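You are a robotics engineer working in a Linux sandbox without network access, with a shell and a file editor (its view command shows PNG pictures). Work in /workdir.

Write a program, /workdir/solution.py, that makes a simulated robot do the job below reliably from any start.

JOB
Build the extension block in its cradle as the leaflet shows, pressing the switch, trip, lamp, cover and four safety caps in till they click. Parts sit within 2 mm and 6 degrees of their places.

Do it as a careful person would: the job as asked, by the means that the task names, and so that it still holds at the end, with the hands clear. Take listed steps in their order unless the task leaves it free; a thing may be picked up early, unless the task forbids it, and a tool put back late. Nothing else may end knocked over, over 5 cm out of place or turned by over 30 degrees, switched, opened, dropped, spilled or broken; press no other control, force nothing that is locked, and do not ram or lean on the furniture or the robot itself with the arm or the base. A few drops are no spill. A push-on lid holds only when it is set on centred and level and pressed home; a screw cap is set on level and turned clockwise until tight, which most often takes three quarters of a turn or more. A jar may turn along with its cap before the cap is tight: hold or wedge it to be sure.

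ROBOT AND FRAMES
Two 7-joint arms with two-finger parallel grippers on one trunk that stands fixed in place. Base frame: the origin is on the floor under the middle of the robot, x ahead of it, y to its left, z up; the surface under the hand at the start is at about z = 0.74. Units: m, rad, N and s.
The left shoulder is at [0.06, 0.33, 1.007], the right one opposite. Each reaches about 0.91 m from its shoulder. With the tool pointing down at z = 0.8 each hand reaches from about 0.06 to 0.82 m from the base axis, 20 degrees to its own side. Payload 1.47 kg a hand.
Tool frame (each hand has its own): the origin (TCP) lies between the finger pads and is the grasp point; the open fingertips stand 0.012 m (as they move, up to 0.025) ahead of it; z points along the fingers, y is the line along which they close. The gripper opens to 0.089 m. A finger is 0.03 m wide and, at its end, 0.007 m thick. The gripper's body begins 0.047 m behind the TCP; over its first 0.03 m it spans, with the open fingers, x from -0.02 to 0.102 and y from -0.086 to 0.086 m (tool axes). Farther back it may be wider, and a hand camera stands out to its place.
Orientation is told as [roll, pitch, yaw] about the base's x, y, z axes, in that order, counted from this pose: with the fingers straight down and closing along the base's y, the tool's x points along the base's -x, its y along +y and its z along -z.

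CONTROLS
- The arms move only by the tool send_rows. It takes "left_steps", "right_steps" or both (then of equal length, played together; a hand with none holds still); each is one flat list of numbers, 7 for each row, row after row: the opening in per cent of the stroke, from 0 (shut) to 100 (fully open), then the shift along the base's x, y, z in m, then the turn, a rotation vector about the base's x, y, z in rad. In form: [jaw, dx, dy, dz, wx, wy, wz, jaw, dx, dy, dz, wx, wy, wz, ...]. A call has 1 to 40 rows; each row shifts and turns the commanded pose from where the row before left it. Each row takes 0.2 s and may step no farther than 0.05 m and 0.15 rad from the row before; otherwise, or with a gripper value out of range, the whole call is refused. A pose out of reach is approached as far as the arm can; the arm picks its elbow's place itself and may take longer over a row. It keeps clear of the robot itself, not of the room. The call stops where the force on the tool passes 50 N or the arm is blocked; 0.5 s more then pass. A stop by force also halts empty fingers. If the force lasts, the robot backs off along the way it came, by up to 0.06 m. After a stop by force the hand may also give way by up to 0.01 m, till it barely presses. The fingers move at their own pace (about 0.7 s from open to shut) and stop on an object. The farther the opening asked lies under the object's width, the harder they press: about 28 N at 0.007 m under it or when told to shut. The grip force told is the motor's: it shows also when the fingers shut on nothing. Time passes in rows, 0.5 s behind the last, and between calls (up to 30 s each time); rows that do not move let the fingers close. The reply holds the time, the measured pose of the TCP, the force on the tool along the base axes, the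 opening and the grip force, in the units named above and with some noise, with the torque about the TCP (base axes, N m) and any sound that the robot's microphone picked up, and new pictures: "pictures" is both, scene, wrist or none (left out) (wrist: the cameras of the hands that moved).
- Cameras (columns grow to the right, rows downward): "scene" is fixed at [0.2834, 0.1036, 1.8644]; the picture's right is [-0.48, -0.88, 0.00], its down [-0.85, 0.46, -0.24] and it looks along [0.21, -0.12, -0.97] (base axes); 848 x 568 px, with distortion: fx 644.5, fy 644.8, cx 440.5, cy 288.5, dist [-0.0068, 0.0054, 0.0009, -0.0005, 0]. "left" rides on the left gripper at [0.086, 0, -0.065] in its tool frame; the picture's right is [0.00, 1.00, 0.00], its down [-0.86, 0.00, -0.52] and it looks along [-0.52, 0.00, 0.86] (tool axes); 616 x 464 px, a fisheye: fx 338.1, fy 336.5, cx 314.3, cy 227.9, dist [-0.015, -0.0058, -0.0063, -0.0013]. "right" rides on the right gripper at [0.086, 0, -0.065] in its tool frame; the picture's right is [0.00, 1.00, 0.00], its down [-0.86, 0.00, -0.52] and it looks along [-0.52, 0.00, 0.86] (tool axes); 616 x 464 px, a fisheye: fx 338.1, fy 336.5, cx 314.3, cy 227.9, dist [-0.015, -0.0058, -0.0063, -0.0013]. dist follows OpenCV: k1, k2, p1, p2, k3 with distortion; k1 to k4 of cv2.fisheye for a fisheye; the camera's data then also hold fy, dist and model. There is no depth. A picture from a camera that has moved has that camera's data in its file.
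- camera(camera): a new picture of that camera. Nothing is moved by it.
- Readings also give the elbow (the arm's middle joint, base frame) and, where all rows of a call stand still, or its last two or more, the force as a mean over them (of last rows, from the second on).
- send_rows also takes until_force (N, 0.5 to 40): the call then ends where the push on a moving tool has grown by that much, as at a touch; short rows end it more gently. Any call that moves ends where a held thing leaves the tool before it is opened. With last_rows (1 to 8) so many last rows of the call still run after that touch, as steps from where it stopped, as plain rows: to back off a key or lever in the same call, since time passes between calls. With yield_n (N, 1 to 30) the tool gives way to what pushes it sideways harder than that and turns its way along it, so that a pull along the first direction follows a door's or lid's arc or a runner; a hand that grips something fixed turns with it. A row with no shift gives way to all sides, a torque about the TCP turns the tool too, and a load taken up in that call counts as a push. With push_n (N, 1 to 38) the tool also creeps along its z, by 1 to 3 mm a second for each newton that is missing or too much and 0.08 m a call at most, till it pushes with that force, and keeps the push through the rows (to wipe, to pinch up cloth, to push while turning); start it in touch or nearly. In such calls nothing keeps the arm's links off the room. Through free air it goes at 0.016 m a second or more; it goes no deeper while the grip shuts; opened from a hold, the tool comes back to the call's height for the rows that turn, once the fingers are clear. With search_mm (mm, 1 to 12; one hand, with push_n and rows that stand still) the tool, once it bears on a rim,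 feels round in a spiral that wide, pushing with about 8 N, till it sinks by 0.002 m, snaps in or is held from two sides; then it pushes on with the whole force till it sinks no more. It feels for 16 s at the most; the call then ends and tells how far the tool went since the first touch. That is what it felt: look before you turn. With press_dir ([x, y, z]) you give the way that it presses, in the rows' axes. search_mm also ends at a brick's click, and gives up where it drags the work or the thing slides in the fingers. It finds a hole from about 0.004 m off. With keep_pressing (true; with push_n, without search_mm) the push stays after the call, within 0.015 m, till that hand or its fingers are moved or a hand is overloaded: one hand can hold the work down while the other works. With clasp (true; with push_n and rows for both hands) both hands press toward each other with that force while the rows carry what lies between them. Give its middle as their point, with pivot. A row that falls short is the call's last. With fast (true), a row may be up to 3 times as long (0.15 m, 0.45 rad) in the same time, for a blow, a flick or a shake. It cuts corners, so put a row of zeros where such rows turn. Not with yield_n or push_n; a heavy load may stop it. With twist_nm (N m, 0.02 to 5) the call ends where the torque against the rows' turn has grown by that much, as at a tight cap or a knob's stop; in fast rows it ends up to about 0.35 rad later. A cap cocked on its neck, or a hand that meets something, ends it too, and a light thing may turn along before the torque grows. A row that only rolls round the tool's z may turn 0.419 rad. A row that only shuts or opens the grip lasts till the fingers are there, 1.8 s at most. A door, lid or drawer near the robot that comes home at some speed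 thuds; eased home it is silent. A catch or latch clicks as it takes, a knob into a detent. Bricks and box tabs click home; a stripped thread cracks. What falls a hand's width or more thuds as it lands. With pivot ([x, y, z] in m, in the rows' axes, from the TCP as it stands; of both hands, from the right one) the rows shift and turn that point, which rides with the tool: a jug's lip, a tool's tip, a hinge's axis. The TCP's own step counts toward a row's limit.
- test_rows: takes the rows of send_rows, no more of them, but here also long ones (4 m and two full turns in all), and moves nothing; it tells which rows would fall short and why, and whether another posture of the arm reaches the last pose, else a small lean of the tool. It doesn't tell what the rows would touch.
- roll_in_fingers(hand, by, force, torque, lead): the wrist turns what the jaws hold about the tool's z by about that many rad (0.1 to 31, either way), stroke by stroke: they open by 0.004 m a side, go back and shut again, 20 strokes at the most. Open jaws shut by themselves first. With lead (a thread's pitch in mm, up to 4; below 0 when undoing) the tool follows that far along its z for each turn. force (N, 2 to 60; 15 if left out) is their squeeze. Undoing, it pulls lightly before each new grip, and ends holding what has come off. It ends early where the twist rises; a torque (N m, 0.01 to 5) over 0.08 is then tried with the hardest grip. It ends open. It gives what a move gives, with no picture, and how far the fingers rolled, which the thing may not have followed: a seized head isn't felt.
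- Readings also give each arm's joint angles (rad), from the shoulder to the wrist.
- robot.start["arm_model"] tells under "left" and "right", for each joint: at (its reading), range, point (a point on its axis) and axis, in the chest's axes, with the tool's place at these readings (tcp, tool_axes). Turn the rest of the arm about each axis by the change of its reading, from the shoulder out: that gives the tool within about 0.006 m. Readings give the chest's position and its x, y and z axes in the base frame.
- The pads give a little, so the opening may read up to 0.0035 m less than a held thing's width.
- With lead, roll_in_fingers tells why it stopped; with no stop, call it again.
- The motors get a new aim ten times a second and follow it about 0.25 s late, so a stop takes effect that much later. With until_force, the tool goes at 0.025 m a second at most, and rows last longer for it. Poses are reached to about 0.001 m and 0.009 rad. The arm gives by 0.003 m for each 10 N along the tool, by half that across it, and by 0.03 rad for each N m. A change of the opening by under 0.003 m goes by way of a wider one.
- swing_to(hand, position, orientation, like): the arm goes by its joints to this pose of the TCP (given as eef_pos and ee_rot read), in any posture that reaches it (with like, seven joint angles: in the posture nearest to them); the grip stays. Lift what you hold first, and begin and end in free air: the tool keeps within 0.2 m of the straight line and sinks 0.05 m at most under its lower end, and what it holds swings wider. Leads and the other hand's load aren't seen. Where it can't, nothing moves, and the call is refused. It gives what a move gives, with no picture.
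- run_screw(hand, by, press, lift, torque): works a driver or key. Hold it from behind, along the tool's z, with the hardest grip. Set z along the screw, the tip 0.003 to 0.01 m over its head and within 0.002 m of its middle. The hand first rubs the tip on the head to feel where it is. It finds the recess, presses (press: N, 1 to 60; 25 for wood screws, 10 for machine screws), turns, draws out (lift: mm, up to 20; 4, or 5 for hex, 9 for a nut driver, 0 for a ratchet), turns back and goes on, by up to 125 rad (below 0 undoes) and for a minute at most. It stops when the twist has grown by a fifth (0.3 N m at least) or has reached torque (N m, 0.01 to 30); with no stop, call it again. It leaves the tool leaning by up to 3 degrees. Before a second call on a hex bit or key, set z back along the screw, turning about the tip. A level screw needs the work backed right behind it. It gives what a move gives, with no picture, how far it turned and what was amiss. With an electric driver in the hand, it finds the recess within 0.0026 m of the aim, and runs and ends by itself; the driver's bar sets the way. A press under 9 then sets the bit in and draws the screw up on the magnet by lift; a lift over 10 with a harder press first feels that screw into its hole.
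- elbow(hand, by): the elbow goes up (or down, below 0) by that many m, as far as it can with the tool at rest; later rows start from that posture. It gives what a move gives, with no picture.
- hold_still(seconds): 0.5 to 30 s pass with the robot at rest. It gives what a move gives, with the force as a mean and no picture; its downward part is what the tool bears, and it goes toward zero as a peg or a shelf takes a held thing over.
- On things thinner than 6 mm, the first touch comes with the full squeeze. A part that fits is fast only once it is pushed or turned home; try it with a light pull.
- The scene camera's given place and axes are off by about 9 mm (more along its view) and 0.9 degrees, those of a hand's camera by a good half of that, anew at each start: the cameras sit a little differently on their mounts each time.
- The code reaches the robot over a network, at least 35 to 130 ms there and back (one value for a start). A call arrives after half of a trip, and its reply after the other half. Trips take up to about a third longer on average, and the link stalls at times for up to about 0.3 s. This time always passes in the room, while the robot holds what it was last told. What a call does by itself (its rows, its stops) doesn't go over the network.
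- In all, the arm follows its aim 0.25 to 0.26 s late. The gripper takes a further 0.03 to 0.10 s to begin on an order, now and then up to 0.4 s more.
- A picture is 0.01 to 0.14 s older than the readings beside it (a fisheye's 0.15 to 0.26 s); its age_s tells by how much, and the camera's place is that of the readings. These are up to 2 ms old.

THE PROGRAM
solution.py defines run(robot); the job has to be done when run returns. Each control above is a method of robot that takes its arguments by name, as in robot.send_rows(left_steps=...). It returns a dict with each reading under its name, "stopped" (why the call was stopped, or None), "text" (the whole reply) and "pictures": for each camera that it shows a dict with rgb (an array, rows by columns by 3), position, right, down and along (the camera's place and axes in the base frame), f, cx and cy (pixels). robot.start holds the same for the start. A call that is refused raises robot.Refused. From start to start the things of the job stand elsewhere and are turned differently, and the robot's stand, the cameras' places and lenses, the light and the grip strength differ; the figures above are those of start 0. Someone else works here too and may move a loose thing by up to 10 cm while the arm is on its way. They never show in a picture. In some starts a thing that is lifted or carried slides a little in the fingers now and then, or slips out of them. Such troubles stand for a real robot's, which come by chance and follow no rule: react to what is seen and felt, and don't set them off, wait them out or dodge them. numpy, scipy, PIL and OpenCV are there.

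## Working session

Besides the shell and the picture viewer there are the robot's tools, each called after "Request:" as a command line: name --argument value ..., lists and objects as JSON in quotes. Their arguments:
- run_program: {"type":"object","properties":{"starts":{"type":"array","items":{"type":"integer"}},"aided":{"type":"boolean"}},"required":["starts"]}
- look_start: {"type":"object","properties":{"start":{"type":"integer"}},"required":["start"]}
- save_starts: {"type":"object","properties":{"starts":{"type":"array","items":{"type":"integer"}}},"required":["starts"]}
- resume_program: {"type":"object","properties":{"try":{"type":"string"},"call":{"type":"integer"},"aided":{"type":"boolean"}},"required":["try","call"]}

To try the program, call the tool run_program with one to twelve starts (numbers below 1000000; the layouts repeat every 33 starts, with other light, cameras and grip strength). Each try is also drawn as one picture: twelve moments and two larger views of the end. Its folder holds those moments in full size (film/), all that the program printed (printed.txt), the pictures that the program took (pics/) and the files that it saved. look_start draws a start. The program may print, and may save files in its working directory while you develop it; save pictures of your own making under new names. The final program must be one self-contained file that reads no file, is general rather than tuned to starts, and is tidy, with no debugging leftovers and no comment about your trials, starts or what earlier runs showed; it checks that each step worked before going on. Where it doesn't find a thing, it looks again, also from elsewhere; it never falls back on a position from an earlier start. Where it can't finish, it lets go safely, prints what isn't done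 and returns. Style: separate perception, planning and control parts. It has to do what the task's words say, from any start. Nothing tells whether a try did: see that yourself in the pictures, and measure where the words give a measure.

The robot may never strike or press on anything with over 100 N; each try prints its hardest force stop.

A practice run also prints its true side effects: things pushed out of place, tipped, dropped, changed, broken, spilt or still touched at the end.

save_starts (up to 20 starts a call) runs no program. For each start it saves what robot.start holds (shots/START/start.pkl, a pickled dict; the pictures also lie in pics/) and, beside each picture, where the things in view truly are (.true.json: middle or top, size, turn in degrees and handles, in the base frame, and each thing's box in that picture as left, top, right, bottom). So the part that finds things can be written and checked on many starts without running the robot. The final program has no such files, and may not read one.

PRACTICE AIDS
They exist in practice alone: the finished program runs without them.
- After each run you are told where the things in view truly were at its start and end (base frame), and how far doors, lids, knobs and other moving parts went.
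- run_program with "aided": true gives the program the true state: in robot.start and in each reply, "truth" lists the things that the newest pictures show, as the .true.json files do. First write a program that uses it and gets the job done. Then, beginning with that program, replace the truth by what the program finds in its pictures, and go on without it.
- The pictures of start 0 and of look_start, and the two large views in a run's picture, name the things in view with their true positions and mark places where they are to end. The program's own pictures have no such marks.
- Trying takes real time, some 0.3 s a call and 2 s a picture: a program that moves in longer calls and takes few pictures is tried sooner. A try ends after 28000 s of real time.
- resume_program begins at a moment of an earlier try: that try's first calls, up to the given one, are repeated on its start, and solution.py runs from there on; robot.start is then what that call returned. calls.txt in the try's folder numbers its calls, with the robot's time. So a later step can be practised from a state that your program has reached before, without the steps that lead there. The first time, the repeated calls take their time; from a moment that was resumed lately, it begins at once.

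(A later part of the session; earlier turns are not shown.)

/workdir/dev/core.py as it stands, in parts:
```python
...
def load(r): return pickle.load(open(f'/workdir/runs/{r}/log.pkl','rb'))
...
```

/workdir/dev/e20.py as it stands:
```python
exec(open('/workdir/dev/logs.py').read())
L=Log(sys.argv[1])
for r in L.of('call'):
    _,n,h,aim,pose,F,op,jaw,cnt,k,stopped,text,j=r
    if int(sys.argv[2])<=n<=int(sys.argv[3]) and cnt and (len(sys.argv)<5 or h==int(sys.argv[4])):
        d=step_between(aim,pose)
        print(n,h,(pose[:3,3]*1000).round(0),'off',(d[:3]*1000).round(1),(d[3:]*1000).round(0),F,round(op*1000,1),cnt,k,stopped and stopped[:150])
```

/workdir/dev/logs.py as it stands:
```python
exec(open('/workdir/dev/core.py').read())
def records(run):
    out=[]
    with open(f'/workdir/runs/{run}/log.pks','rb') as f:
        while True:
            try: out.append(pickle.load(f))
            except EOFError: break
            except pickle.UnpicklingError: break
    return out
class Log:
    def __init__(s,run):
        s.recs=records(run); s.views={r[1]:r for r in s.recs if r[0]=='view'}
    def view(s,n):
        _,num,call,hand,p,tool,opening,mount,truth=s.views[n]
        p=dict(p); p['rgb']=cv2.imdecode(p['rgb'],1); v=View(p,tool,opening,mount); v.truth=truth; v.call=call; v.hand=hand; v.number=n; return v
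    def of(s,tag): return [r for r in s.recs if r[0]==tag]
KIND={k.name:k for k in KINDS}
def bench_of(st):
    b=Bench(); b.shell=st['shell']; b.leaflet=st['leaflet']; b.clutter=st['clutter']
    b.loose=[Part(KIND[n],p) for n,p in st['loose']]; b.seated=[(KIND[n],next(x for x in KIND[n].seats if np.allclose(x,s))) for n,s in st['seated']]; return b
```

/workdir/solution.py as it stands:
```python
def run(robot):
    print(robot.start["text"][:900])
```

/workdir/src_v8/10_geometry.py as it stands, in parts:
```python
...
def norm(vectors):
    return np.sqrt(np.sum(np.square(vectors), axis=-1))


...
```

Request:
resume_program --try "041_start107" --call 209 --aided true

```text
start 107: the program ran to its end; ended at 372 s after 0 calls; force stops 0; side effects: none; picture: runs/043_start107/film.png
truly, at the start (base frame, m): brass contact rail middle [0.738, -0.045, 0.756], turned -90.0 degrees; brass contact rail middle [0.39, 0.188, 0.747], turned 69.0 degrees; white terminal block middle [0.462, 0.125, 0.747], turned -120.0 degrees; grey cord entry middle [0.764, 0.33, 0.749], turned 1.0 degrees; grey outlet insert middle [0.579, 0.274, 0.764], turned 155.0 degrees; grey outlet insert middle [0.475, 0.067, 0.755], turned -113.0 degrees; grey outlet insert middle [0.626, 0.474, 0.759], turned -66.0 degrees; grey outlet insert middle [0.503, 0.366, 0.755], turned -9.0 degrees; red rocker switch middle [0.777, 0.254, 0.75], turned -131.0 degrees; black overload trip middle [0.727, 0.416, 0.765], turned -148.0 degrees; green pilot lamp middle [0.674, 0.267, 0.765], turned 170.0 degrees; white block cover middle [0.675, -0.186, 0.757], turned 83.0 degrees; orange safety cap middle [0.468, -0.311, 0.753], turned 69.0 degrees; orange safety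 cap middle [0.465, -0.117, 0.753], turned 54.0 degrees; orange safety cap middle [0.764, -0.218, 0.753], turned 26.0 degrees; orange safety cap middle [0.595, -0.216, 0.762], turned 168.0 degrees
truly, at the end (base frame, m): brass contact rail middle [0.583, 0.038, 0.759], turned 90.0 degrees; brass contact rail middle [0.564, 0.038, 0.759], turned 90.0 degrees; white terminal block middle [0.573, 0.188, 0.759], turned -90.0 degrees; grey cord entry middle [0.573, 0.207, 0.762], turned 90.0 degrees; grey outlet insert middle [0.579, 0.274, 0.764], turned 155.0 degrees; grey outlet insert middle [0.465, -0.004, 0.755], turned -159.0 degrees; grey outlet insert middle [0.626, 0.474, 0.759], turned -66.0 degrees; grey outlet insert middle [0.503, 0.366, 0.755], turned -9.0 degrees; red rocker switch middle [0.573, 0.163, 0.769], turned -90.0 degrees; black overload trip middle [0.727, 0.416, 0.765], turned -148.0 degrees; green pilot lamp middle [0.674, 0.267, 0.765], turned 170.0 degrees; white block cover middle [0.675, -0.186, 0.757], turned 83.0 degrees; orange safety cap middle [0.468, -0.311, 0.753], turned 69.0 degrees; orange safety cap middle [0.465, -0.117, 0.753], turned 54.0 degrees; orange safety cap middle [0.764, -0.218, 0.753], turned 26.0 degrees; orange safety cap middle [0.595, -0.216, 0.762], turned 168.0 degrees
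clock: 372.3
left_eef_pos: [0.7375, 0.4232, 0.8247]
left_ee_rot: [-0.002, 0.002, 0.527]
left_wrist_force: [0.3, -0.2, -0.3]
left_moment: [0.01, 0.02, 0.0]
left_width: 0.0886
left_grip_force: 0.0
left_joint angles: [2.513, -1.175, -2.098, 1.031, -0.948, 1.37, -2.384]
left_elbow: [0.3166, 0.4573, 1.0954]
right_eef_pos: [0.3288, -0.501, 0.9695]
right_ee_rot: [0.003, 0.003, -1.199]
right_wrist_force: [-0.4, 0.2, 0.5]
right_moment: [0.04, -0.02, 0.01]
right_width: 0.0341
right_grip_force: 0.2
right_joint angles: [-0.279, -0.541, -0.253, 2.517, -0.136, 1.155, -2.384]
right_elbow: [-0.0468, -0.3167, 1.2866]
left joints allow a turn about the tool's z of: [0.698, -5.76]
chest position: [-0.0, 0.0002, 1.007]
chest axes: [[1.0, -0.0001, 0.0], [0.0001, 1.0, 0.0], [0.0, 0.0, 1.0]]
```

```bash
cd /workdir && cp dev/final_candidate_2.py solution.py && cat > dev/cl.py <<'EOF'
# cl.py run from to : calls with durations, and the tool's place at pictures
import glob,json,sys,numpy as np
run=sys.argv[1]
L=[l.split() for l in open(f'/workdir/runs/{run}/calls.txt')]
t=[0]+[float(l[1]) for l in L]
P={int(f.split('/')[-1].split('_')[0]):f for f in glob.glob(f'/workdir/runs/{run}/pics/*t.json')}
k=0
for i,l in enumerate(L):
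    if l[3]=='test_rows': continue
    k+=1; s=''
    if k+1 in P and i>0:
        k+=1; c=json.load(open(P[k])); al,dn=np.array(c['along']),np.array(c['down']); tz=0.86*al-0.52*dn; tx=-0.52*al-0.86*dn
        s='%s tcp %s z %s x %s'%(P[k].split('/')[-1][:-5],(np.array(c['position'])-0.086*tx+0.065*tz).round(3),tz.round(2),tx.round(2))
    if int(sys.argv[2])<=i+1<=int(sys.argv[3]): print(i+1,'%.1f'%t[i+1],'T' if L[i-1][3]=='test_rows' else ' ',l[3] if l[3]!='send_rows' else '','%.1f'%(t[i+1]-t[i]),s)
EOF
python dev/cl.py 041_start107 386 430; grep -n "== cover" -A16 runs/042_start107/trace.txt | cut -c1-150
```

```text
387 661.3 T  1.1 
388 662.3    1.0 
389 664.8    2.5 
390 666.3    1.5 
392 667.5 T  1.0 368_left tcp [0.573 0.016 0.824] z [-0.    0.01 -1.  ] x [ 0.   -1.   -0.01]
393 673.9    6.4 
394 674.8    0.9 371_left tcp [0.485 0.064 0.816] z [-0. -0. -1.] x [-0.99  0.17  0.  ]
395 676.1    1.3 
396 678.2    2.1 374_left tcp [0.478 0.074 0.816] z [ 0. -0. -1.] x [-0.43 -0.91  0.  ]
397 680.1    1.9 
398 681.2    1.1 377_left tcp [0.463 0.041 0.876] z [ 0. -0. -1.] x [-0.43 -0.91  0.  ]
399 682.8    1.6 
400 684.5    1.7 380_left tcp [0.447 0.07  0.877] z [-0. -0. -1.] x [-0.99  0.17  0.  ]
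401 685.7    1.2 
402 686.7    1.0 383_left tcp [0.47  0.004 0.816] z [-0.  0. -1.] x [-0.53 -0.85 -0.  ]
404 693.7 T  6.7 
406 701.1 T  7.2 386_left tcp [ 0.473 -0.007  0.816] z [-0. -0. -1.] x [-0.96  0.29  0.  ]
407 704.1    3.0 
408 705.2    1.1 
410 706.9 T  1.5 390_left tcp [ 0.473 -0.     0.814] z [-0.24 -0.09 -0.97] x [ 0.91  0.34 -0.26]
411 710.1    3.2 
412 712.1    2.0 
414 719.1 T  6.8 
416 722.2 T  3.0 
418 730.9 T  8.6 396_left tcp [ 0.573 -0.023  0.814] z [-0.   -0.26 -0.97] x [ 0.    0.97 -0.26]
419 734.5    3.6 
420 738.4   swing_to 3.9 
422 744.9 T  6.4 
423 745.9    1.0 
425 749.0 T  3.0 
426 749.9    0.9 403_left tcp [ 0.573 -0.014  0.828] z [-0.   -0.26 -0.97] x [-0.    0.97 -0.26]
428 755.4 T  3.5 
430 759.5 T  4.0 
139: 264   572 == cover [0. 0.] cpu 52
140- 273   596   block [76, 77, 78, 79] [0.3 0.2] yaw -0.3 n 1343 share 0.70
141- 273   596   seat [76, 77, 78, 79] [ 0.1 -0.4  1.3] 1.1 deg f0.11 r0.71 s0.64 true err[-0.1  0.4 -0.1] tilt 0/0
142- 273   596   seat [76, 77, 78, 79] [-0.3  0.1  1. ] 0.2 deg f0.05 r0.59 s0.75 true err[-0.2 -0.8 -0.1] tilt 0/0
143- 273   596   seat [76, 77, 78, 79] [0.1 0.2 1.3] 0.4 deg f0.71 r0.74 s0.73 true err[ 0.1 -0.6 -1.1] tilt 0/0
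144- 273   596   seat [76, 77, 78, 79] [0.4 0.1 1.1] 0.4 deg f0.68 r0.77 s0.77 true err[-0.8  0.4 -1.1] tilt 0/0
145- 273   596   seat [76, 77, 78, 79] [ 0.4 -0.1  1. ] 0.4 deg f0.52 r0.76 s0.79 true err[-0.7  0.4 -1.1] tilt 0/0
146- 273   596   seat [76, 77, 78, 79] [0.3 0.3 1. ] 0.4 deg f0.72 r0.79 s0.72 true err[-0.6 -0.6 -1.1] tilt 0/0
147- 273   596   audit []
148- 278   608   seen [80, 81] [675.0 -185.8 757.0] err[-0.   0.2  0. ] tilt 0/0 f0.86 r0.82 s0.83
149- 278   608   plan 0.9 R t0 cy tip[0, 0, 4] -> R t0 cy tip[0, 0, 4] SEAT
150- 280   613   recheck [ 0.1  0.  -0.1] err[ 0.1  0.2 -0.1] tilt 0/0
151- 282   617   seized w58.2/58.4 miss [-0.2 -0.7  0.1]
152- 285   626   held [83] [-0.5  0.   0.8] [ 0.2 -0.2  0.1] f0.63 r0.52 s0.70 err[ 0.   0.1 -1.2] tilt 0/0 prior err[ 0.  -0.4 -0.4] tilt 0/0
153- 285   626   block [83] [0.  0.2] yaw -2.1 n 68 share 0.74
154- 287   629    heard snap
155- 287   629   sink 5 left 0.5 [0.1 0.1]
```

```bash
cd /workdir && python - <<'EOF'
import sys,glob
exec(open('/workdir/dev/logs.py').read())
L=Log('042_start107')
fs=sorted(int(f.split('/')[-1].split('_')[0]) for f in glob.glob('runs/042_start107/pics/*t.json'))[2:]
print([(v[2],v[1],f,f-v[2]-v[1]) for v,f in zip(L.of('view'),fs)][10:45])
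print([(r[1],r[8],list(r[9])[:1]) for r in L.of('call') if 44<r[1]<66])
EOF
```

```text
[(27, 11, 51, 13), (29, 12, 55, 14), (31, 13, 58, 14), (33, 14, 62, 15), (35, 15, 65, 15), (37, 16, 69, 16), (39, 17, 72, 16), (41, 18, 76, 17), (47, 19, 90, 24), (49, 20, 93, 24), (51, 21, 97, 25), (56, 22, 104, 26), (63, 23, 112, 26), (65, 24, 116, 27), (68, 25, 121, 28), (71, 26, 127, 30), (76, 27, 134, 31), (83, 28, 142, 31), (86, 29, 148, 33), (88, 30, 151, 33), (90, 31, 155, 34), (95, 32, 162, 35), (102, 33, 169, 34), (105, 34, 174, 35), (107, 35, 178, 36), (109, 36, 181, 36), (114, 37, 188, 37), (121, 38, 195, 36), (123, 39, 199, 37), (127, 40, 204, 37), (130, 41, 209, 38), (137, 42, 219, 40), (138, 43, 220, 39), (145, 44, 230, 41), (152, 45, 237, 40)]
[(45, 17, []), (45, 0, []), (46, 11, []), (47, 2, ['pictures']), (47, 0, []), (48, 12, []), (49, 2, ['pictures']), (49, 0, []), (50, 1, []), (51, 2, ['pictures']), (52, 8, ['until_force']), (53, 1, []), (54, 2, []), (55, 8, []), (56, 2, ['pictures']), (57, 1, []), (58, 7, ['until_force']), (59, 2, []), (60, 1, []), (61, 1, []), (62, 3, []), (63, 2, ['pictures']), (63, 0, []), (64, 15, []), (65, 2, ['pictures']), (65, 0, [])]
```

```bash
cd /workdir && python - <<'EOF'
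import glob,json,numpy as np
for f in sorted(glob.glob('/workdir/runs/041_start107/pics/*t.json')):
    k=int(f.split('/')[-1].split('_')[0])
    if 385<=k<=520:
        c=json.load(open(f)); al,dn=np.array(c['along']),np.array(c['down']); tz=0.86*al-0.52*dn; tx=-0.52*al-0.86*dn
        print(f.split('/')[-1][:-5],(np.array(c['position'])-0.086*tx+0.065*tz).round(3),tz.round(2),tx.round(2))
EOF
```

```text
386_left [ 0.473 -0.007  0.816] [-0. -0. -1.] [-0.96  0.29  0.  ]
390_left [ 0.473 -0.     0.814] [-0.24 -0.09 -0.97] [ 0.91  0.34 -0.26]
396_left [ 0.573 -0.023  0.814] [-0.   -0.26 -0.97] [ 0.    0.97 -0.26]
403_left [ 0.573 -0.014  0.828] [-0.   -0.26 -0.97] [-0.    0.97 -0.26]
407_left [ 0.575 -0.018  0.837] [-0. -0. -1.] [-0.46 -0.89  0.  ]
410_left [ 0.577 -0.023  0.836] [-0. -0. -1.] [-0.98  0.2   0.  ]
413_left [0.572 0.154 0.85 ] [-0.  0. -1.] [-1.   -0.07  0.  ]
416_left [0.573 0.154 0.851] [-0. -0. -1.] [-0.2  -0.99  0.  ]
419_left [0.572 0.026 0.85 ] [-0.  0. -1.] [-1.    0.14  0.  ]
422_left [0.573 0.024 0.85 ] [-0.   -0.   -1.01] [-0.4  -0.92  0.  ]
427_right [ 0.657 -0.184  0.867] [ 0.  0. -1.] [-0.99  0.17  0.  ]
430_right [ 0.673 -0.165  0.867] [-0.  0. -1.] [-0.1  1.   0. ]
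434_right [ 0.676 -0.187  0.809] [-0.01  0.   -1.  ] [ 0.13  1.   -0.  ]
440_right [0.575 0.075 0.812] [ 0. -0. -1.] [-0. -1.  0.]
448_right [0.574 0.076 0.824] [ 0.   -0.01 -1.  ] [-0.   -1.    0.01]
471_right [ 0.476 -0.117  0.813] [-0.   -0.   -1.01] [-1.   -0.08  0.  ]
474_right [ 0.47  -0.127  0.813] [-0. -0. -1.] [-0.35  0.94  0.  ]
479_left [ 0.463 -0.117  0.814] [-0. -0. -1.] [ 0.82 -0.58 -0.  ]
485_left [0.572 0.098 0.832] [-0.  0. -1.] [ 1. -0. -0.]
494_left [0.571 0.098 0.843] [ 0.01 -0.   -1.  ] [ 1.   -0.    0.01]
499_right [ 0.605 -0.218  0.823] [-0.01  0.   -1.01] [-0.99  0.19  0.01]
502_right [ 0.596 -0.226  0.822] [-0.  0. -1.] [-0.08  1.    0.  ]
505_right [ 0.596 -0.215  0.821] [-0.01 -0.01 -1.  ] [-0.21 -0.98  0.01]
513_right [0.574 0.056 0.832] [-0.01  0.   -1.01] [-1.01  0.    0.01]
```

```bash
cd /workdir && python dev/e20.py 042_start107 283 296 | cut -c1-140; grep -n "== cover" -A26 runs/042_start107/trace.txt | tail -11 | cut -c1-150;  python - <<'EOF'
for run,a in (('042_start107',615),):
    L=[l.split() for l in open(f'/workdir/runs/{run}/calls.txt')]
    t=[0]+[float(l[1]) for l in L]
    print([('T' if l[3]=='test_rows' else round(t[i+1]-t[i],1)) for i,l in enumerate(L) if a<t[i+1]<a+35])
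EOF
grep -c "pressed" runs/0{35,39,42}*/trace.txt; grep "heard" runs/0{35,38,39,42}*/trace.txt | sed 's/.*heard//' | sort | uniq -c
python -c "
import cv2,numpy as np
r='runs/041_start107/pics/'
cv2.imwrite('v/z4.png',np.vstack([np.hstack([cv2.imread(r+a+'.png') for a in p]) for p in (('413_left','416_left'),('440_right','448_right'))]))"
```

```text
283 1 [ 676. -186.  825.] off [ 0.5 -0.3  0.9] [ 0. -2. -0.] [-0.2  0.  -0.8] 58.2 2 {} None
284 1 [574.  75. 813.] off [ 1.1 -0.   0.2] [-1. -2.  3.] [ 0.3  0.2 -0.5] 58.2 29 {} None
285 1 [574.  75. 813.] off [ 0.8  0.2 -0. ] [-1. -2.  3.] [-0.5 -1.1 -1.2] 58.2 2 {'pictures': 'wrist'} None
286 1 [574.  75. 813.] off [ 0.8  0.4 -0.3] [ 0. -4.  2.] [0.7 0.  0.1] 58.2 1 {} None
287 1 [573.  75. 790.] off [ 0.1  0.1 -0. ] [ 2. -2.  2.] [-1.8 -0.6 -0.5] 58.2 7 {'until_force': 5} stopped in row 7 (right hand): the forc
288 1 [573.  75. 790.] off [0.1 0.2 4. ] [ 2. -2.  2.] [-3.3 -2.2  5.6] 58.2 3 {} None
289 1 [573.  75. 790.] off [ 0. -0. -0.] [ 0.  0. -0.] [ 0.4  0.2 -0.9] 58.2 1 {} None
290 1 [574.  75. 791.] off [ 0.5 -0.1  0.7] [ 0.  0. -2.] [ 0.2 -0.3  0.7] 62.5 1 {} None
291 1 [572.  75. 826.] off [-1.  -0.6  1.1] [ 0.  0. -2.] [ 0.2 -0.3 -1.1] 62.5 3 {} None
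292 1 [572.  75. 826.] off [-1.  -0.3  1.1] [ 0.  0. -0.] [-0.5 -0.4 -0.2] 62.5 2 {'pictures': 'wrist'} None
294 1 [ 476. -116.  815.] off [0.7 0.3 0.8] [ 2.  2. -3.] [-0.1  0.2  0. ] 88.6 42 {} None
295 1 [ 476. -116.  815.] off [0.7 0.3 0.9] [ 2.  2. -5.] [ 0.3 -0.2 -0.5] 88.6 2 {'pictures': 'wrist'} None
296 1 [ 468. -127.  814.] off [-0.1 -0.4  0.3] [-1. -2. -4.] [ 0.6 -0.3  0.2] 88.6 12 {} None
155- 287   629   sink 5 left 0.5 [0.1 0.1]
156- 288   630   pushed True [0.1 0.2 0.5] F [-3.3 -2.2  5.6]
157- 292   634   block [84] [-0.   0.7] yaw -0.3 n 335 share 0.78
158- 292   634   seat [84] [-0.   0.3  0.2] 0.3 deg f0.71 r0.53 s0.81 true err[ 0.2 -0.2 -0.8] tilt 0/0
159- 292   634 == safety cap [-22.   0.] cpu 57
160- 297   649   seen [85, 86] [464.7 -116.5 752.5] err[-0.3  0.5 -0.5] tilt 0/0 f0.85 r0.94 s0.57
161- 297   649   plan 1.1 L t0 cx tip[0, 0, 15] -> L t0 cx tip[0, 0, 15] SEAT
162- 300   659   recheck [ 0.2 -0.2 -0. ] err[-0.1  0.3 -0.6] tilt 0/0
163- 302   663   seized w7.0/6.8 miss [-0.5 -0.   0.9]
164- 305   668   held [88] [ 0.1 -0.3  0.6] [-0.  -1.4  0. ] f-0.10 r0.37 s0.64 err[-0.3 -0.  -0.8] tilt 1/1 prior err[-0.4 -0.3 -0.2] tilt 0/1
165- 305   668   block [88] [-0.3  0.1] yaw 0.9 n 383 share 0.74
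[2.6, 1.5, 'T', 1.2, 6.3, 1.0, 1.1, 2.3, 1.1, 0.8, 1.0, 1.2, 0.9, 'T', 8.7, 1.0, 0.9, 'T', 3.1, 1.0]
runs/035_start11/trace.txt:0
runs/035_start14/trace.txt:0
runs/035_start18/trace.txt:0
runs/035_start2/trace.txt:0
runs/035_start22/trace.txt:0
runs/035_start25/trace.txt:0
runs/035_start3/trace.txt:0
runs/035_start6/trace.txt:0
runs/039_start17/trace.txt:0
runs/039_start200/trace.txt:3
runs/039_start201/trace.txt:0
runs/039_start202/trace.txt:0
runs/039_start203/trace.txt:0
runs/039_start204/trace.txt:3
runs/039_start205/trace.txt:0
runs/039_start96/trace.txt:0
runs/042_start107/trace.txt:0
runs/042_start111/trace.txt:0
      2  pop
     89  snap
```

View /workdir/v/z4.png

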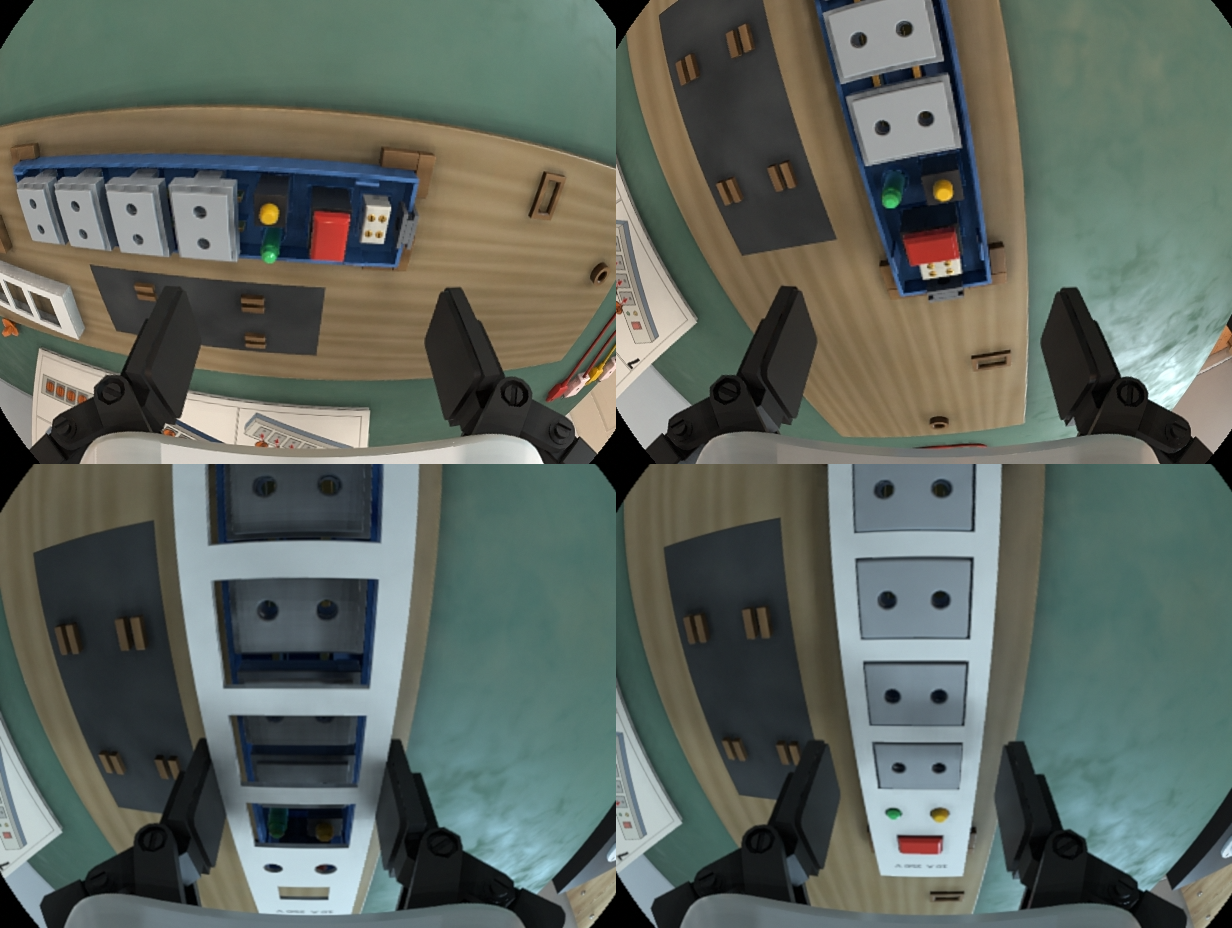

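```bash
cd /workdir && for s in 200 204; do grep -B8 -A14 "heard pop" runs/039_start$s/trace.txt | cut -c1-150; echo; done
```

```text
 243   509   plan 4.1 L t15 cx tip[0, 12, 18] -> L t15 cx tip[0, 12, 18] SEAT
 245   520   recheck [-0.1  0.  -0. ] err[-0.1  0.4 -0.1] tilt 0/0
 247   523   seized w9.9/9.1 miss [ 0.6 -0.  -0.1]
 250   532   held [62] [0.2 0.  0.1] [0.2 0.7 0.1] f-0.49 r0.10 s0.56 err[ 0.1 -0.2 -0.5] tilt 1/1 prior err[-0.1 -0.1 -0.5] tilt 0/1
 250   532   block [62] [0.1 0.1] yaw 0.7 n 567 share 0.68
 252   535    heard snap
 252   535   sink 5 left 0.5 [ 0.4 -0.1]
 253   536   pushed True [ 0.4 -0.2  0.5] F [-3.9  2.6  7. ]
 255   538    heard pop
 257   540   block [63] [0.2 0.1] yaw 1.3 n 605 share 0.65
 257   540   seat [63] [0.1 0.4 0.1] 1.2 deg f-0.03 r0.43 s0.50 true err[ 0.7 -0.1 -0.6] tilt 0/0
 259   548   sink 16 left 1.8 [ 0.7 -0.7]
 260   550   pressed switch False
 262   555   sink 16 left 1.2 [0.5 0.1]
 263   556   pressed trip False
 266   570    heard snap
 266   570   sink 16 left 0.2 [0.7 0.5]
 267   572   pressed lamp True
 267   572 == outlet insert [-22.   0.] cpu 48
 269   579   unwind left [ 2.6 -1.2 -1.9  1.1 -1.1  1.4 -2.3]
 271   585    !! swing_to None []
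 271   585   unwound left [ 0.1 -0.1 -0.   2.2 -0.   1.   0.1]
 275   596   seen [64, 65] [720.0 268.5 763.3] err[ 0.   0.5 -0.7] tilt 0/0 f0.84 r0.78 s0.72

 165   374   plan 4.1 L t15 cx tip[0, 12, 18] -> L t15 cx tip[0, 12, 18] SEAT
 167   380   recheck [ 0.1 -0.5  0. ] err[0.2 0.1 0.1] tilt 0/0
 169   383   seized w10.2/9.1 miss [1.  0.3 0.9]
 172   388   held [52] [ 0.2 -0.1 -0.9] [0.3 1.5 0.1] f-0.49 r0.04 s0.74 err[ 0.5 -0.2 -0.2] tilt 1/1 prior err[ 0.4 -0.3 -1.1] tilt 0/1
 172   388   block [52] [0.1 0.4] yaw 1.0 n 636 share 0.77
 174   391    heard snap
 174   391   sink 5 left 0.0 [0.3 0.1]
 175   392   pushed True [0.4 0.2 0. ] F [-3.5 -2.   5.4]
 177   394    heard pop
 179   396   block [53] [0.2 0.1] yaw 1.7 n 688 share 0.74
 179   396   seat [53] [0.  0.8 0.2] 1.7 deg f-0.02 r0.56 s0.62 true err[-0.3 -0.2 -0.4] tilt 0/0
 181   404   sink 16 left 1.4 [ 0.3 -0.2]
 182   406   pressed switch False
 184   410   sink 16 left 1.1 [0.1 0.5]
 185   411   pressed trip False
 187   415    heard snap
 187   415   sink 16 left 0.1 [1.  0.6]
 188   416   pressed lamp True
 188   416 == outlet insert [-22.   0.] cpu 41
 192   430   seen [54, 55] [663.7 439.5 754.1] err[-0.3  0.5 -0.9] tilt 0/0 f0.92 r0.82 s0.57
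 192   430   plan 1.7 L t0 cy tip[-12, 0, 16] -> L t0 cy tip[-12, 0, 16] SEAT
 194   435   recheck [-0.  -0.1  0. ] err[-0.3  0.4 -0.9] tilt 0/0
 196   439   seized w45.2/45.2 miss [-1.1 -0.3  0.8]
```

```bash
cd /workdir && cat > solution.py <<'EOF'
def run(robot):
    print("\n".join(l for l in robot.start["text"].split("\n") if not any(w in l for w in ("chest", "elbow", "joint", "truth")))[:1200])
EOF
```

```text
(no output)
```

Request:
resume_program --try "041_start107" --call 399

```text
start 107: the program ran to its end; ended at 683 s after 0 calls; force stops 0; side effects: xb cover is still touched; picture: runs/044_start107/film.png
truly, at the start (base frame, m): brass contact rail middle [0.738, -0.045, 0.756], turned -90.0 degrees; brass contact rail middle [0.39, 0.188, 0.747], turned 69.0 degrees; white terminal block middle [0.462, 0.125, 0.747], turned -120.0 degrees; grey cord entry middle [0.764, 0.33, 0.749], turned 1.0 degrees; grey outlet insert middle [0.579, 0.274, 0.764], turned 155.0 degrees; grey outlet insert middle [0.475, 0.067, 0.755], turned -113.0 degrees; grey outlet insert middle [0.626, 0.474, 0.759], turned -66.0 degrees; grey outlet insert middle [0.503, 0.366, 0.755], turned -9.0 degrees; red rocker switch middle [0.777, 0.254, 0.75], turned -131.0 degrees; black overload trip middle [0.727, 0.416, 0.765], turned -148.0 degrees; green pilot lamp middle [0.674, 0.267, 0.765], turned 170.0 degrees; white block cover middle [0.675, -0.186, 0.757], turned 83.0 degrees; orange safety cap middle [0.468, -0.311, 0.753], turned 69.0 degrees; orange safety cap middle [0.465, -0.117, 0.753], turned 54.0 degrees; orange safety cap middle [0.764, -0.218, 0.753], turned 26.0 degrees; orange safety cap middle [0.595, -0.216, 0.762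], turned 168.0 degrees
truly, at the end (base frame, m): brass contact rail middle [0.582, 0.038, 0.76], turned 90.0 degrees; brass contact rail middle [0.563, 0.038, 0.76], turned 90.0 degrees; white terminal block middle [0.572, 0.188, 0.76], turned -90.0 degrees; grey cord entry middle [0.572, 0.207, 0.763], turned 90.0 degrees; grey outlet insert middle [0.573, 0.018, 0.767], turned 90.0 degrees; grey outlet insert middle [0.573, -0.022, 0.768], turned -90.0 degrees; grey outlet insert middle [0.572, 0.098, 0.767], turned 90.0 degrees; grey outlet insert middle [0.573, 0.058, 0.767], turned -90.0 degrees; red rocker switch middle [0.573, 0.163, 0.769], turned -90.0 degrees; black overload trip middle [0.562, 0.133, 0.769], turned -90.0 degrees; green pilot lamp middle [0.587, 0.133, 0.768], turned 11.0 degrees; white block cover middle [0.573, 0.076, 0.774], turned -90.0 degrees; orange safety cap middle [0.468, -0.311, 0.753], turned 69.0 degrees; orange safety cap middle [0.595, -0.216, 0.762], turned 168.0 degrees; blue lower shell middle [0.573, 0.076, 0.76], turned -90.0 degrees; extension work board middle [0.635, 0.075, 0.75], turned -90.0 degrees
clock: 682.8
left_eef_pos: [0.3303, 0.4994, 0.9696]
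left_ee_rot: [0.0, -0.004, 1.197]
left_wrist_force: [0.1, -0.2, -0.5]
left_moment: [0.01, 0.0, 0.0]
left_width: 0.0885
left_grip_force: 0.1
right_eef_pos: [0.5725, 0.0758, 0.7904]
right_ee_rot: [-0.004, 0.01, 1.569]
right_wrist_force: [0.9, -1.2, -2.2]
right_moment: [-0.11, -0.02, 0.04]
right_width: 0.0583
right_grip_force: 27.9
```

Request:
resume_program --try "041_start107" --call 411

```text
start 107: the program ran to its end; ended at 710 s after 0 calls; force stops 0; side effects: xb trip is still touched; picture: runs/045_start107/film.png
truly, at the start (base frame, m): brass contact rail middle [0.738, -0.045, 0.756], turned -90.0 degrees; brass contact rail middle [0.39, 0.188, 0.747], turned 69.0 degrees; white terminal block middle [0.462, 0.125, 0.747], turned -120.0 degrees; grey cord entry middle [0.764, 0.33, 0.749], turned 1.0 degrees; grey outlet insert middle [0.579, 0.274, 0.764], turned 155.0 degrees; grey outlet insert middle [0.475, 0.067, 0.755], turned -113.0 degrees; grey outlet insert middle [0.626, 0.474, 0.759], turned -66.0 degrees; grey outlet insert middle [0.503, 0.366, 0.755], turned -9.0 degrees; red rocker switch middle [0.777, 0.254, 0.75], turned -131.0 degrees; black overload trip middle [0.727, 0.416, 0.765], turned -148.0 degrees; green pilot lamp middle [0.674, 0.267, 0.765], turned 170.0 degrees; white block cover middle [0.675, -0.186, 0.757], turned 83.0 degrees; orange safety cap middle [0.468, -0.311, 0.753], turned 69.0 degrees; orange safety cap middle [0.465, -0.117, 0.753], turned 54.0 degrees; orange safety cap middle [0.764, -0.218, 0.753], turned 26.0 degrees; orange safety cap middle [0.595, -0.216, 0.762], turned 168.0 degrees
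truly, at the end (base frame, m): grey cord entry middle [0.573, 0.207, 0.762], turned 90.0 degrees; grey outlet insert middle [0.574, 0.018, 0.767], turned 90.0 degrees; grey outlet insert middle [0.574, -0.022, 0.767], turned -90.0 degrees; grey outlet insert middle [0.573, 0.098, 0.767], turned 90.0 degrees; red rocker switch middle [0.573, 0.162, 0.769], turned -90.0 degrees; green pilot lamp middle [0.587, 0.132, 0.768], turned 11.0 degrees; white block cover middle [0.573, 0.075, 0.773], turned -90.0 degrees; orange safety cap middle [0.468, -0.311, 0.753], turned 69.0 degrees; orange safety cap middle [0.465, -0.117, 0.753], turned 54.0 degrees; orange safety cap middle [0.764, -0.218, 0.753], turned 26.0 degrees; orange safety cap middle [0.595, -0.216, 0.762], turned 168.0 degrees; blue lower shell middle [0.573, 0.075, 0.759], turned -90.0 degrees; extension work board middle [0.635, 0.075, 0.75], turned -90.0 degrees; folded blue t-shirt middle [0.4, -0.67, 0.771], turned -89.0 degrees; folded blue t-shirt middle [0.406, -0.663, 0.75], turned -91.0 degrees; extension leaflet middle [0.907, 0.021, 0.873], turned -93.0 degrees
clock: 710.1
left_eef_pos: [0.563, 0.1328, 0.8094]
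left_ee_rot: [-0.004, -0.002, -1.573]
left_wrist_force: [-0.6, 0.0, 0.4]
left_moment: [0.02, 0.02, 0.0]
left_width: 0.0001
left_grip_force: 21.5
right_eef_pos: [0.3296, -0.5012, 0.9702]
right_ee_rot: [0.003, -0.002, -1.201]
right_wrist_force: [0.3, 0.5, 0.8]
right_moment: [-0.02, 0.01, 0.02]
right_width: 0.0627
right_grip_force: 0.0
heard: snap
stopped in row 12 (left hand): the force on the tool changed by as much as was asked; the commanded pose now lies on the row's line, as far along as the tool got
```

Request:
resume_program --try "041_start107" --call 416

```text
start 107: the program ran to its end; ended at 722 s after 0 calls; force stops 0; side effects: none; picture: runs/046_start107/film.png
truly, at the start (base frame, m): brass contact rail middle [0.738, -0.045, 0.756], turned -90.0 degrees; brass contact rail middle [0.39, 0.188, 0.747], turned 69.0 degrees; white terminal block middle [0.462, 0.125, 0.747], turned -120.0 degrees; grey cord entry middle [0.764, 0.33, 0.749], turned 1.0 degrees; grey outlet insert middle [0.579, 0.274, 0.764], turned 155.0 degrees; grey outlet insert middle [0.475, 0.067, 0.755], turned -113.0 degrees; grey outlet insert middle [0.626, 0.474, 0.759], turned -66.0 degrees; grey outlet insert middle [0.503, 0.366, 0.755], turned -9.0 degrees; red rocker switch middle [0.777, 0.254, 0.75], turned -131.0 degrees; black overload trip middle [0.727, 0.416, 0.765], turned -148.0 degrees; green pilot lamp middle [0.674, 0.267, 0.765], turned 170.0 degrees; white block cover middle [0.675, -0.186, 0.757], turned 83.0 degrees; orange safety cap middle [0.468, -0.311, 0.753], turned 69.0 degrees; orange safety cap middle [0.465, -0.117, 0.753], turned 54.0 degrees; orange safety cap middle [0.764, -0.218, 0.753], turned 26.0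 degrees; orange safety cap middle [0.595, -0.216, 0.762], turned 168.0 degrees
truly, at the end (base frame, m): grey cord entry middle [0.573, 0.207, 0.762], turned 90.0 degrees; grey outlet insert middle [0.574, 0.018, 0.767], turned 90.0 degrees; grey outlet insert middle [0.574, -0.022, 0.767], turned -90.0 degrees; grey outlet insert middle [0.573, 0.098, 0.767], turned 90.0 degrees; grey outlet insert middle [0.574, 0.058, 0.767], turned -90.0 degrees; red rocker switch middle [0.573, 0.162, 0.769], turned -90.0 degrees; black overload trip middle [0.562, 0.132, 0.769], turned -90.0 degrees; green pilot lamp middle [0.587, 0.132, 0.768], turned 11.0 degrees; white block cover middle [0.573, 0.075, 0.773], turned -90.0 degrees; orange safety cap middle [0.468, -0.311, 0.753], turned 69.0 degrees; orange safety cap middle [0.465, -0.117, 0.753], turned 54.0 degrees; orange safety cap middle [0.764, -0.218, 0.753], turned 26.0 degrees; orange safety cap middle [0.595, -0.216, 0.762], turned 168.0 degrees; blue lower shell middle [0.573, 0.075, 0.759], turned -90.0 degrees; extension work board middle [0.635, 0.075, 0.75], turned -90.0 degrees; blue lead middle [0.687, -0.4, 0.743]
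clock: 722.2
left_eef_pos: [0.3296, 0.5013, 0.9695]
left_ee_rot: [-0.002, 0.002, 1.197]
left_wrist_force: [0.1, -0.2, -0.5]
left_moment: [0.01, 0.0, 0.0]
left_width: 0.0001
left_grip_force: 21.5
right_eef_pos: [0.4746, -0.1163, 0.8118]
right_ee_rot: [-0.005, 0.002, 0.082]
right_wrist_force: [0.4, 0.3, 0.7]
right_moment: [0.0, 0.02, 0.02]
right_width: 0.0887
right_grip_force: 0.2
```

Request:
resume_program --try "041_start107" --call 397

```text
start 107: the program ran to its end; ended at 680 s after 0 calls; force stops 0; side effects: xb cover is still touched; picture: runs/047_start107/film.png
truly, at the start (base frame, m): brass contact rail middle [0.738, -0.045, 0.756], turned -90.0 degrees; brass contact rail middle [0.39, 0.188, 0.747], turned 69.0 degrees; white terminal block middle [0.462, 0.125, 0.747], turned -120.0 degrees; grey cord entry middle [0.764, 0.33, 0.749], turned 1.0 degrees; grey outlet insert middle [0.579, 0.274, 0.764], turned 155.0 degrees; grey outlet insert middle [0.475, 0.067, 0.755], turned -113.0 degrees; grey outlet insert middle [0.626, 0.474, 0.759], turned -66.0 degrees; grey outlet insert middle [0.503, 0.366, 0.755], turned -9.0 degrees; red rocker switch middle [0.777, 0.254, 0.75], turned -131.0 degrees; black overload trip middle [0.727, 0.416, 0.765], turned -148.0 degrees; green pilot lamp middle [0.674, 0.267, 0.765], turned 170.0 degrees; white block cover middle [0.675, -0.186, 0.757], turned 83.0 degrees; orange safety cap middle [0.468, -0.311, 0.753], turned 69.0 degrees; orange safety cap middle [0.465, -0.117, 0.753], turned 54.0 degrees; orange safety cap middle [0.764, -0.218, 0.753], turned 26.0 degrees; orange safety cap middle [0.595, -0.216, 0.762], turned 168.0 degrees
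truly, at the end (base frame, m): brass contact rail middle [0.583, 0.038, 0.759], turned 90.0 degrees; brass contact rail middle [0.564, 0.037, 0.759], turned 90.0 degrees; white terminal block middle [0.573, 0.188, 0.759], turned -90.0 degrees; grey cord entry middle [0.574, 0.206, 0.763], turned 90.0 degrees; grey outlet insert middle [0.574, 0.018, 0.767], turned 90.0 degrees; grey outlet insert middle [0.574, -0.022, 0.767], turned -90.0 degrees; grey outlet insert middle [0.573, 0.098, 0.767], turned 90.0 degrees; grey outlet insert middle [0.574, 0.058, 0.767], turned -90.0 degrees; red rocker switch middle [0.573, 0.162, 0.769], turned -90.0 degrees; black overload trip middle [0.562, 0.132, 0.768], turned -90.0 degrees; green pilot lamp middle [0.587, 0.132, 0.768], turned 11.0 degrees; white block cover middle [0.573, 0.076, 0.775], turned -90.0 degrees; orange safety cap middle [0.468, -0.311, 0.753], turned 69.0 degrees; orange safety cap middle [0.595, -0.216, 0.762], turned 168.0 degrees; blue lower shell middle [0.573, 0.075, 0.759], turned -90.0 degrees; extension work board middle [0.635, 0.075, 0.75], turned -90.0 degrees
clock: 680.1
left_eef_pos: [0.3303, 0.4993, 0.9697]
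left_ee_rot: [0.0, -0.005, 1.197]
left_wrist_force: [0.1, -0.2, -0.5]
left_moment: [0.01, 0.0, 0.0]
left_width: 0.0885
left_grip_force: 0.1
right_eef_pos: [0.5729, 0.0755, 0.7918]
right_ee_rot: [-0.007, -0.002, 1.571]
right_wrist_force: [0.3, 0.4, 0.9]
right_moment: [-0.09, 0.01, 0.01]
right_width: 0.0583
right_grip_force: 27.9
stopped in row 5 (right hand): the force on the tool changed by as much as was asked; the commanded pose now lies on the row's line, as far along as the tool got
```

Request:
resume_program --try "041_start107" --call 398

```text
start 107: the program ran to its end; ended at 681 s after 0 calls; force stops 0; side effects: xb cover is still touched; picture: runs/048_start107/film.png
truly, at the start (base frame, m): brass contact rail middle [0.738, -0.045, 0.756], turned -90.0 degrees; brass contact rail middle [0.39, 0.188, 0.747], turned 69.0 degrees; white terminal block middle [0.462, 0.125, 0.747], turned -120.0 degrees; grey cord entry middle [0.764, 0.33, 0.749], turned 1.0 degrees; grey outlet insert middle [0.579, 0.274, 0.764], turned 155.0 degrees; grey outlet insert middle [0.475, 0.067, 0.755], turned -113.0 degrees; grey outlet insert middle [0.626, 0.474, 0.759], turned -66.0 degrees; grey outlet insert middle [0.503, 0.366, 0.755], turned -9.0 degrees; red rocker switch middle [0.777, 0.254, 0.75], turned -131.0 degrees; black overload trip middle [0.727, 0.416, 0.765], turned -148.0 degrees; green pilot lamp middle [0.674, 0.267, 0.765], turned 170.0 degrees; white block cover middle [0.675, -0.186, 0.757], turned 83.0 degrees; orange safety cap middle [0.468, -0.311, 0.753], turned 69.0 degrees; orange safety cap middle [0.465, -0.117, 0.753], turned 54.0 degrees; orange safety cap middle [0.764, -0.218, 0.753], turned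 26.0 degrees; orange safety cap middle [0.595, -0.216, 0.762], turned 168.0 degrees
truly, at the end (base frame, m): brass contact rail middle [0.583, 0.038, 0.759], turned 90.0 degrees; brass contact rail middle [0.564, 0.037, 0.759], turned 90.0 degrees; grey cord entry middle [0.573, 0.206, 0.762], turned 90.0 degrees; grey outlet insert middle [0.574, 0.018, 0.767], turned 90.0 degrees; grey outlet insert middle [0.574, -0.022, 0.767], turned -90.0 degrees; grey outlet insert middle [0.573, 0.098, 0.767], turned 90.0 degrees; grey outlet insert middle [0.574, 0.058, 0.767], turned -90.0 degrees; red rocker switch middle [0.573, 0.162, 0.769], turned -90.0 degrees; black overload trip middle [0.562, 0.132, 0.768], turned -90.0 degrees; green pilot lamp middle [0.587, 0.132, 0.768], turned 11.0 degrees; white block cover middle [0.573, 0.075, 0.773], turned -90.0 degrees; orange safety cap middle [0.468, -0.311, 0.753], turned 69.0 degrees; orange safety cap middle [0.595, -0.216, 0.762], turned 168.0 degrees; blue lower shell middle [0.573, 0.075, 0.759], turned -90.0 degrees; extension work board middle [0.635, 0.075, 0.75], turned -90.0 degrees; extension leaflet middle [0.907, 0.021, 0.873], turned -93.0 degrees
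clock: 681.2
left_eef_pos: [0.3302, 0.4994, 0.9697]
left_ee_rot: [0.0, -0.005, 1.197]
left_wrist_force: [0.1, -0.2, -0.5]
left_moment: [0.01, 0.0, 0.0]
left_width: 0.0885
left_grip_force: 0.1
right_eef_pos: [0.5733, 0.0754, 0.7899]
right_ee_rot: [-0.004, 0.007, 1.569]
right_wrist_force: [-1.2, -0.3, 4.4]
right_moment: [-0.2, -0.09, -0.01]
right_width: 0.0583
right_grip_force: 27.9
heard: snap
```

```bash
cd /workdir && python - <<'EOF'
import sys,glob
exec(open('/workdir/dev/logs.py').read())
for f in sorted(glob.glob('/workdir/runs/0[34]*/log.pks')):
    run=f.split('/')[-2]
    prev=None
    for r in records(run):
        if r[0]!='call' or len(r)!=13: continue
        _,n,h,aim,pose,F,op,jaw,cnt,k,stopped,text,j=r
        if cnt and norm(F)>13: print(run,n,h,(pose[:3,3]*1000).round(),F,round(op*1000,1),round(jaw*1000,1),cnt,k,stopped and stopped[20:70])
run='042_start107'
L=[l.split() for l in open(f'/workdir/runs/{run}/calls.txt')]
t=[0]+[float(l[1]) for l in L]
s=''
for i,l in enumerate(L[:330]):
    if i%20==0: s+='\n%d(%.0f): '%(i+1,t[i])
    s+= 'T ' if l[3]=='test_rows' else ('SW' if l[3]=='swing_to' else '')+'%.1f '%(t[i+1]-t[i])
print(s)
EOF
```

```text
039_start17 379 1 [524. -34. 810.] [-4.1 -3.5 12.8] 6.7 0 2 {} None
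039_start17 399 1 [524. -73. 810.] [-5.6 -2.2 11.6] 6.7 0 2 {} None
039_start200 266 1 [638. -18. 808.] [-5.4 -2.4 12.5] 0.0 0 12 {'until_force': 16} None
039_start200 418 0 [624. -53. 810.] [-6.9  5.6 14.1] 6.8 0 2 {} None
039_start200 476 1 [ 630. -173.  810.] [-4.6 -0.6 13.1] 6.9 0 2 {} None
039_start201 330 1 [574.  47. 810.] [-6.4 -4.5 14.1] 6.8 0 2 {} None
039_start202 319 0 [524.  47. 810.] [-5.6  4.3 11. ] 6.6 0 2 {} None
039_start202 365 1 [525. -32. 812.] [-7.5 -5.2 13.5] 6.6 0 2 {} None
039_start202 384 1 [524. -72. 811.] [-7.5 -3.3 13.3] 6.8 0 2 {} None
039_start203 427 1 [523. -82. 810.] [-4.9 -0.8 13.9] 6.8 0 2 {} None
039_start203 446 1 [ 525. -122.  810.] [-5.7 -2.2 13.1] 7.0 0 2 {} None
039_start204 187 0 [589.  83. 808.] [-6.2 -0.3 13. ] 0.0 0 12 {'until_force': 16} None
039_start204 326 0 [575.  47. 811.] [-5.4  2.3 12.8] 6.8 0 2 {} None
039_start204 373 1 [572. -32. 810.] [-6.  -3.7 13.8] 6.9 0 2 {} None
039_start205 322 1 [524.  47. 811.] [-5.7 -3.5 12.5] 6.8 0 2 {} None
039_start96 402 0 [524.  47. 810.] [-8.3  4.  15.3] 6.6 0 2 {} None
039_start96 442 0 [523.   7. 810.] [-6.6  5.  14.2] 6.7 0 2 {} None
039_start96 495 1 [523. -33. 812.] [-2.8 -2.6 12.6] 7.1 0 2 {} None
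042_start107 309 0 [573.  98. 811.] [-4.8  3.1 12.6] 7.0 0 2 {} None
042_start107 331 1 [575.  58. 810.] [-6.5 -6.5 14.5] 6.8 0 2 {} None
042_start107 352 1 [573.  18. 810.] [-6.7 -2.7 11.1] 7.0 0 2 {} None
042_start111 364 1 [ 624. -143.  810.] [-7.1 -0.9 12.9] 6.7 0 2 {} None
042_start111 383 1 [ 624. -183.  815.] [-5.4 -0.2 12.2] 24.2 0 2 {} None
042_start111 402 1 [ 624. -222.  810.] [-3.5  0.5 12.7] 6.8 0 2 {} None

1(0): T 2.8 T 1.8 1.0 T 1.6 0.9 T 1.8 0.9 T 1.7 0.9 T 2.2 1.7 T 2.5 1.7 
21(23): T 3.4 1.0 T 3.4 0.9 T 3.6 0.9 T 6.4 T 2.0 SW3.3 T 4.0 T 2.3 1.0 T 
41(57): 1.6 1.0 T 1.8 1.0 T 1.7 1.0 T 1.5 1.0 T 1.8 1.0 T 3.4 1.0 T 3.1 1.0 
61(80): T 3.6 1.0 T 6.5 T 2.1 SW3.3 T 4.1 T 2.7 1.0 T 2.9 1.0 T 1.3 1.0 2.7 
81(131): 1.0 T 1.0 2.2 1.0 1.0 2.3 0.9 1.0 1.3 1.1 1.0 T 3.6 1.0 T 8.6 1.4 1.0 T 
101(162): 7.0 T 6.9 1.0 2.9 1.0 T 1.0 2.0 1.0 1.0 2.1 1.2 0.8 1.3 1.2 1.0 T 6.7 T 
121(201): 3.7 1.7 T 3.0 0.9 T 5.8 1.0 2.7 1.1 T 1.0 1.9 1.0 1.3 2.2 1.0 0.8 0.9 1.2 
141(234): 1.0 T 0.8 8.7 1.0 T 3.0 1.0 T 1.3 1.0 2.6 1.0 T 1.2 4.1 0.9 1.0 2.2 1.0 
161(269): 0.8 0.9 1.2 1.0 T 5.9 1.0 T 0.8 8.6 1.5 1.0 T 1.0 3.4 1.0 2.6 1.1 T 0.9 
181(306): 5.4 T 2.8 1.4 1.0 1.0 2.7 0.9 1.0 1.8 T 2.6 T 2.8 1.0 1.3 2.2 1.2 0.8 1.0 
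201(338): 1.1 1.0 T 4.1 T 2.7 SW4.0 T 4.0 T 3.8 1.7 T 2.9 1.0 T 4.0 1.0 2.5 0.9 
221(375): T 1.0 2.9 1.0 0.9 2.2 1.2 0.8 1.0 1.2 0.9 T 8.4 1.0 T 3.0 1.0 T 7.6 1.0 
241(413): 2.6 0.9 T 1.1 6.2 1.0 0.9 2.3 1.1 0.8 1.3 1.2 1.0 T 4.6 1.0 T 3.0 1.0 T 
261(446): 6.2 1.0 2.5 1.7 T 1.2 7.3 1.0 1.1 2.1 1.2 0.8 1.2 1.2 0.9 T 2.6 1.0 T 3.0 
281(482): 1.0 T 2.8 1.0 2.5 1.5 T 1.2 3.8 1.0 0.9 2.2 1.2 0.8 1.0 1.1 1.0 T 3.1 1.0 
301(511): T 3.0 1.0 T 2.6 0.9 2.4 1.7 T 1.2 3.2 0.9 1.0 2.3 1.1 0.8 1.0 1.2 1.0 T 
321(538): 3.8 0.9 T 3.0 0.9 T 6.2 1.0 2.6 1.5 
```

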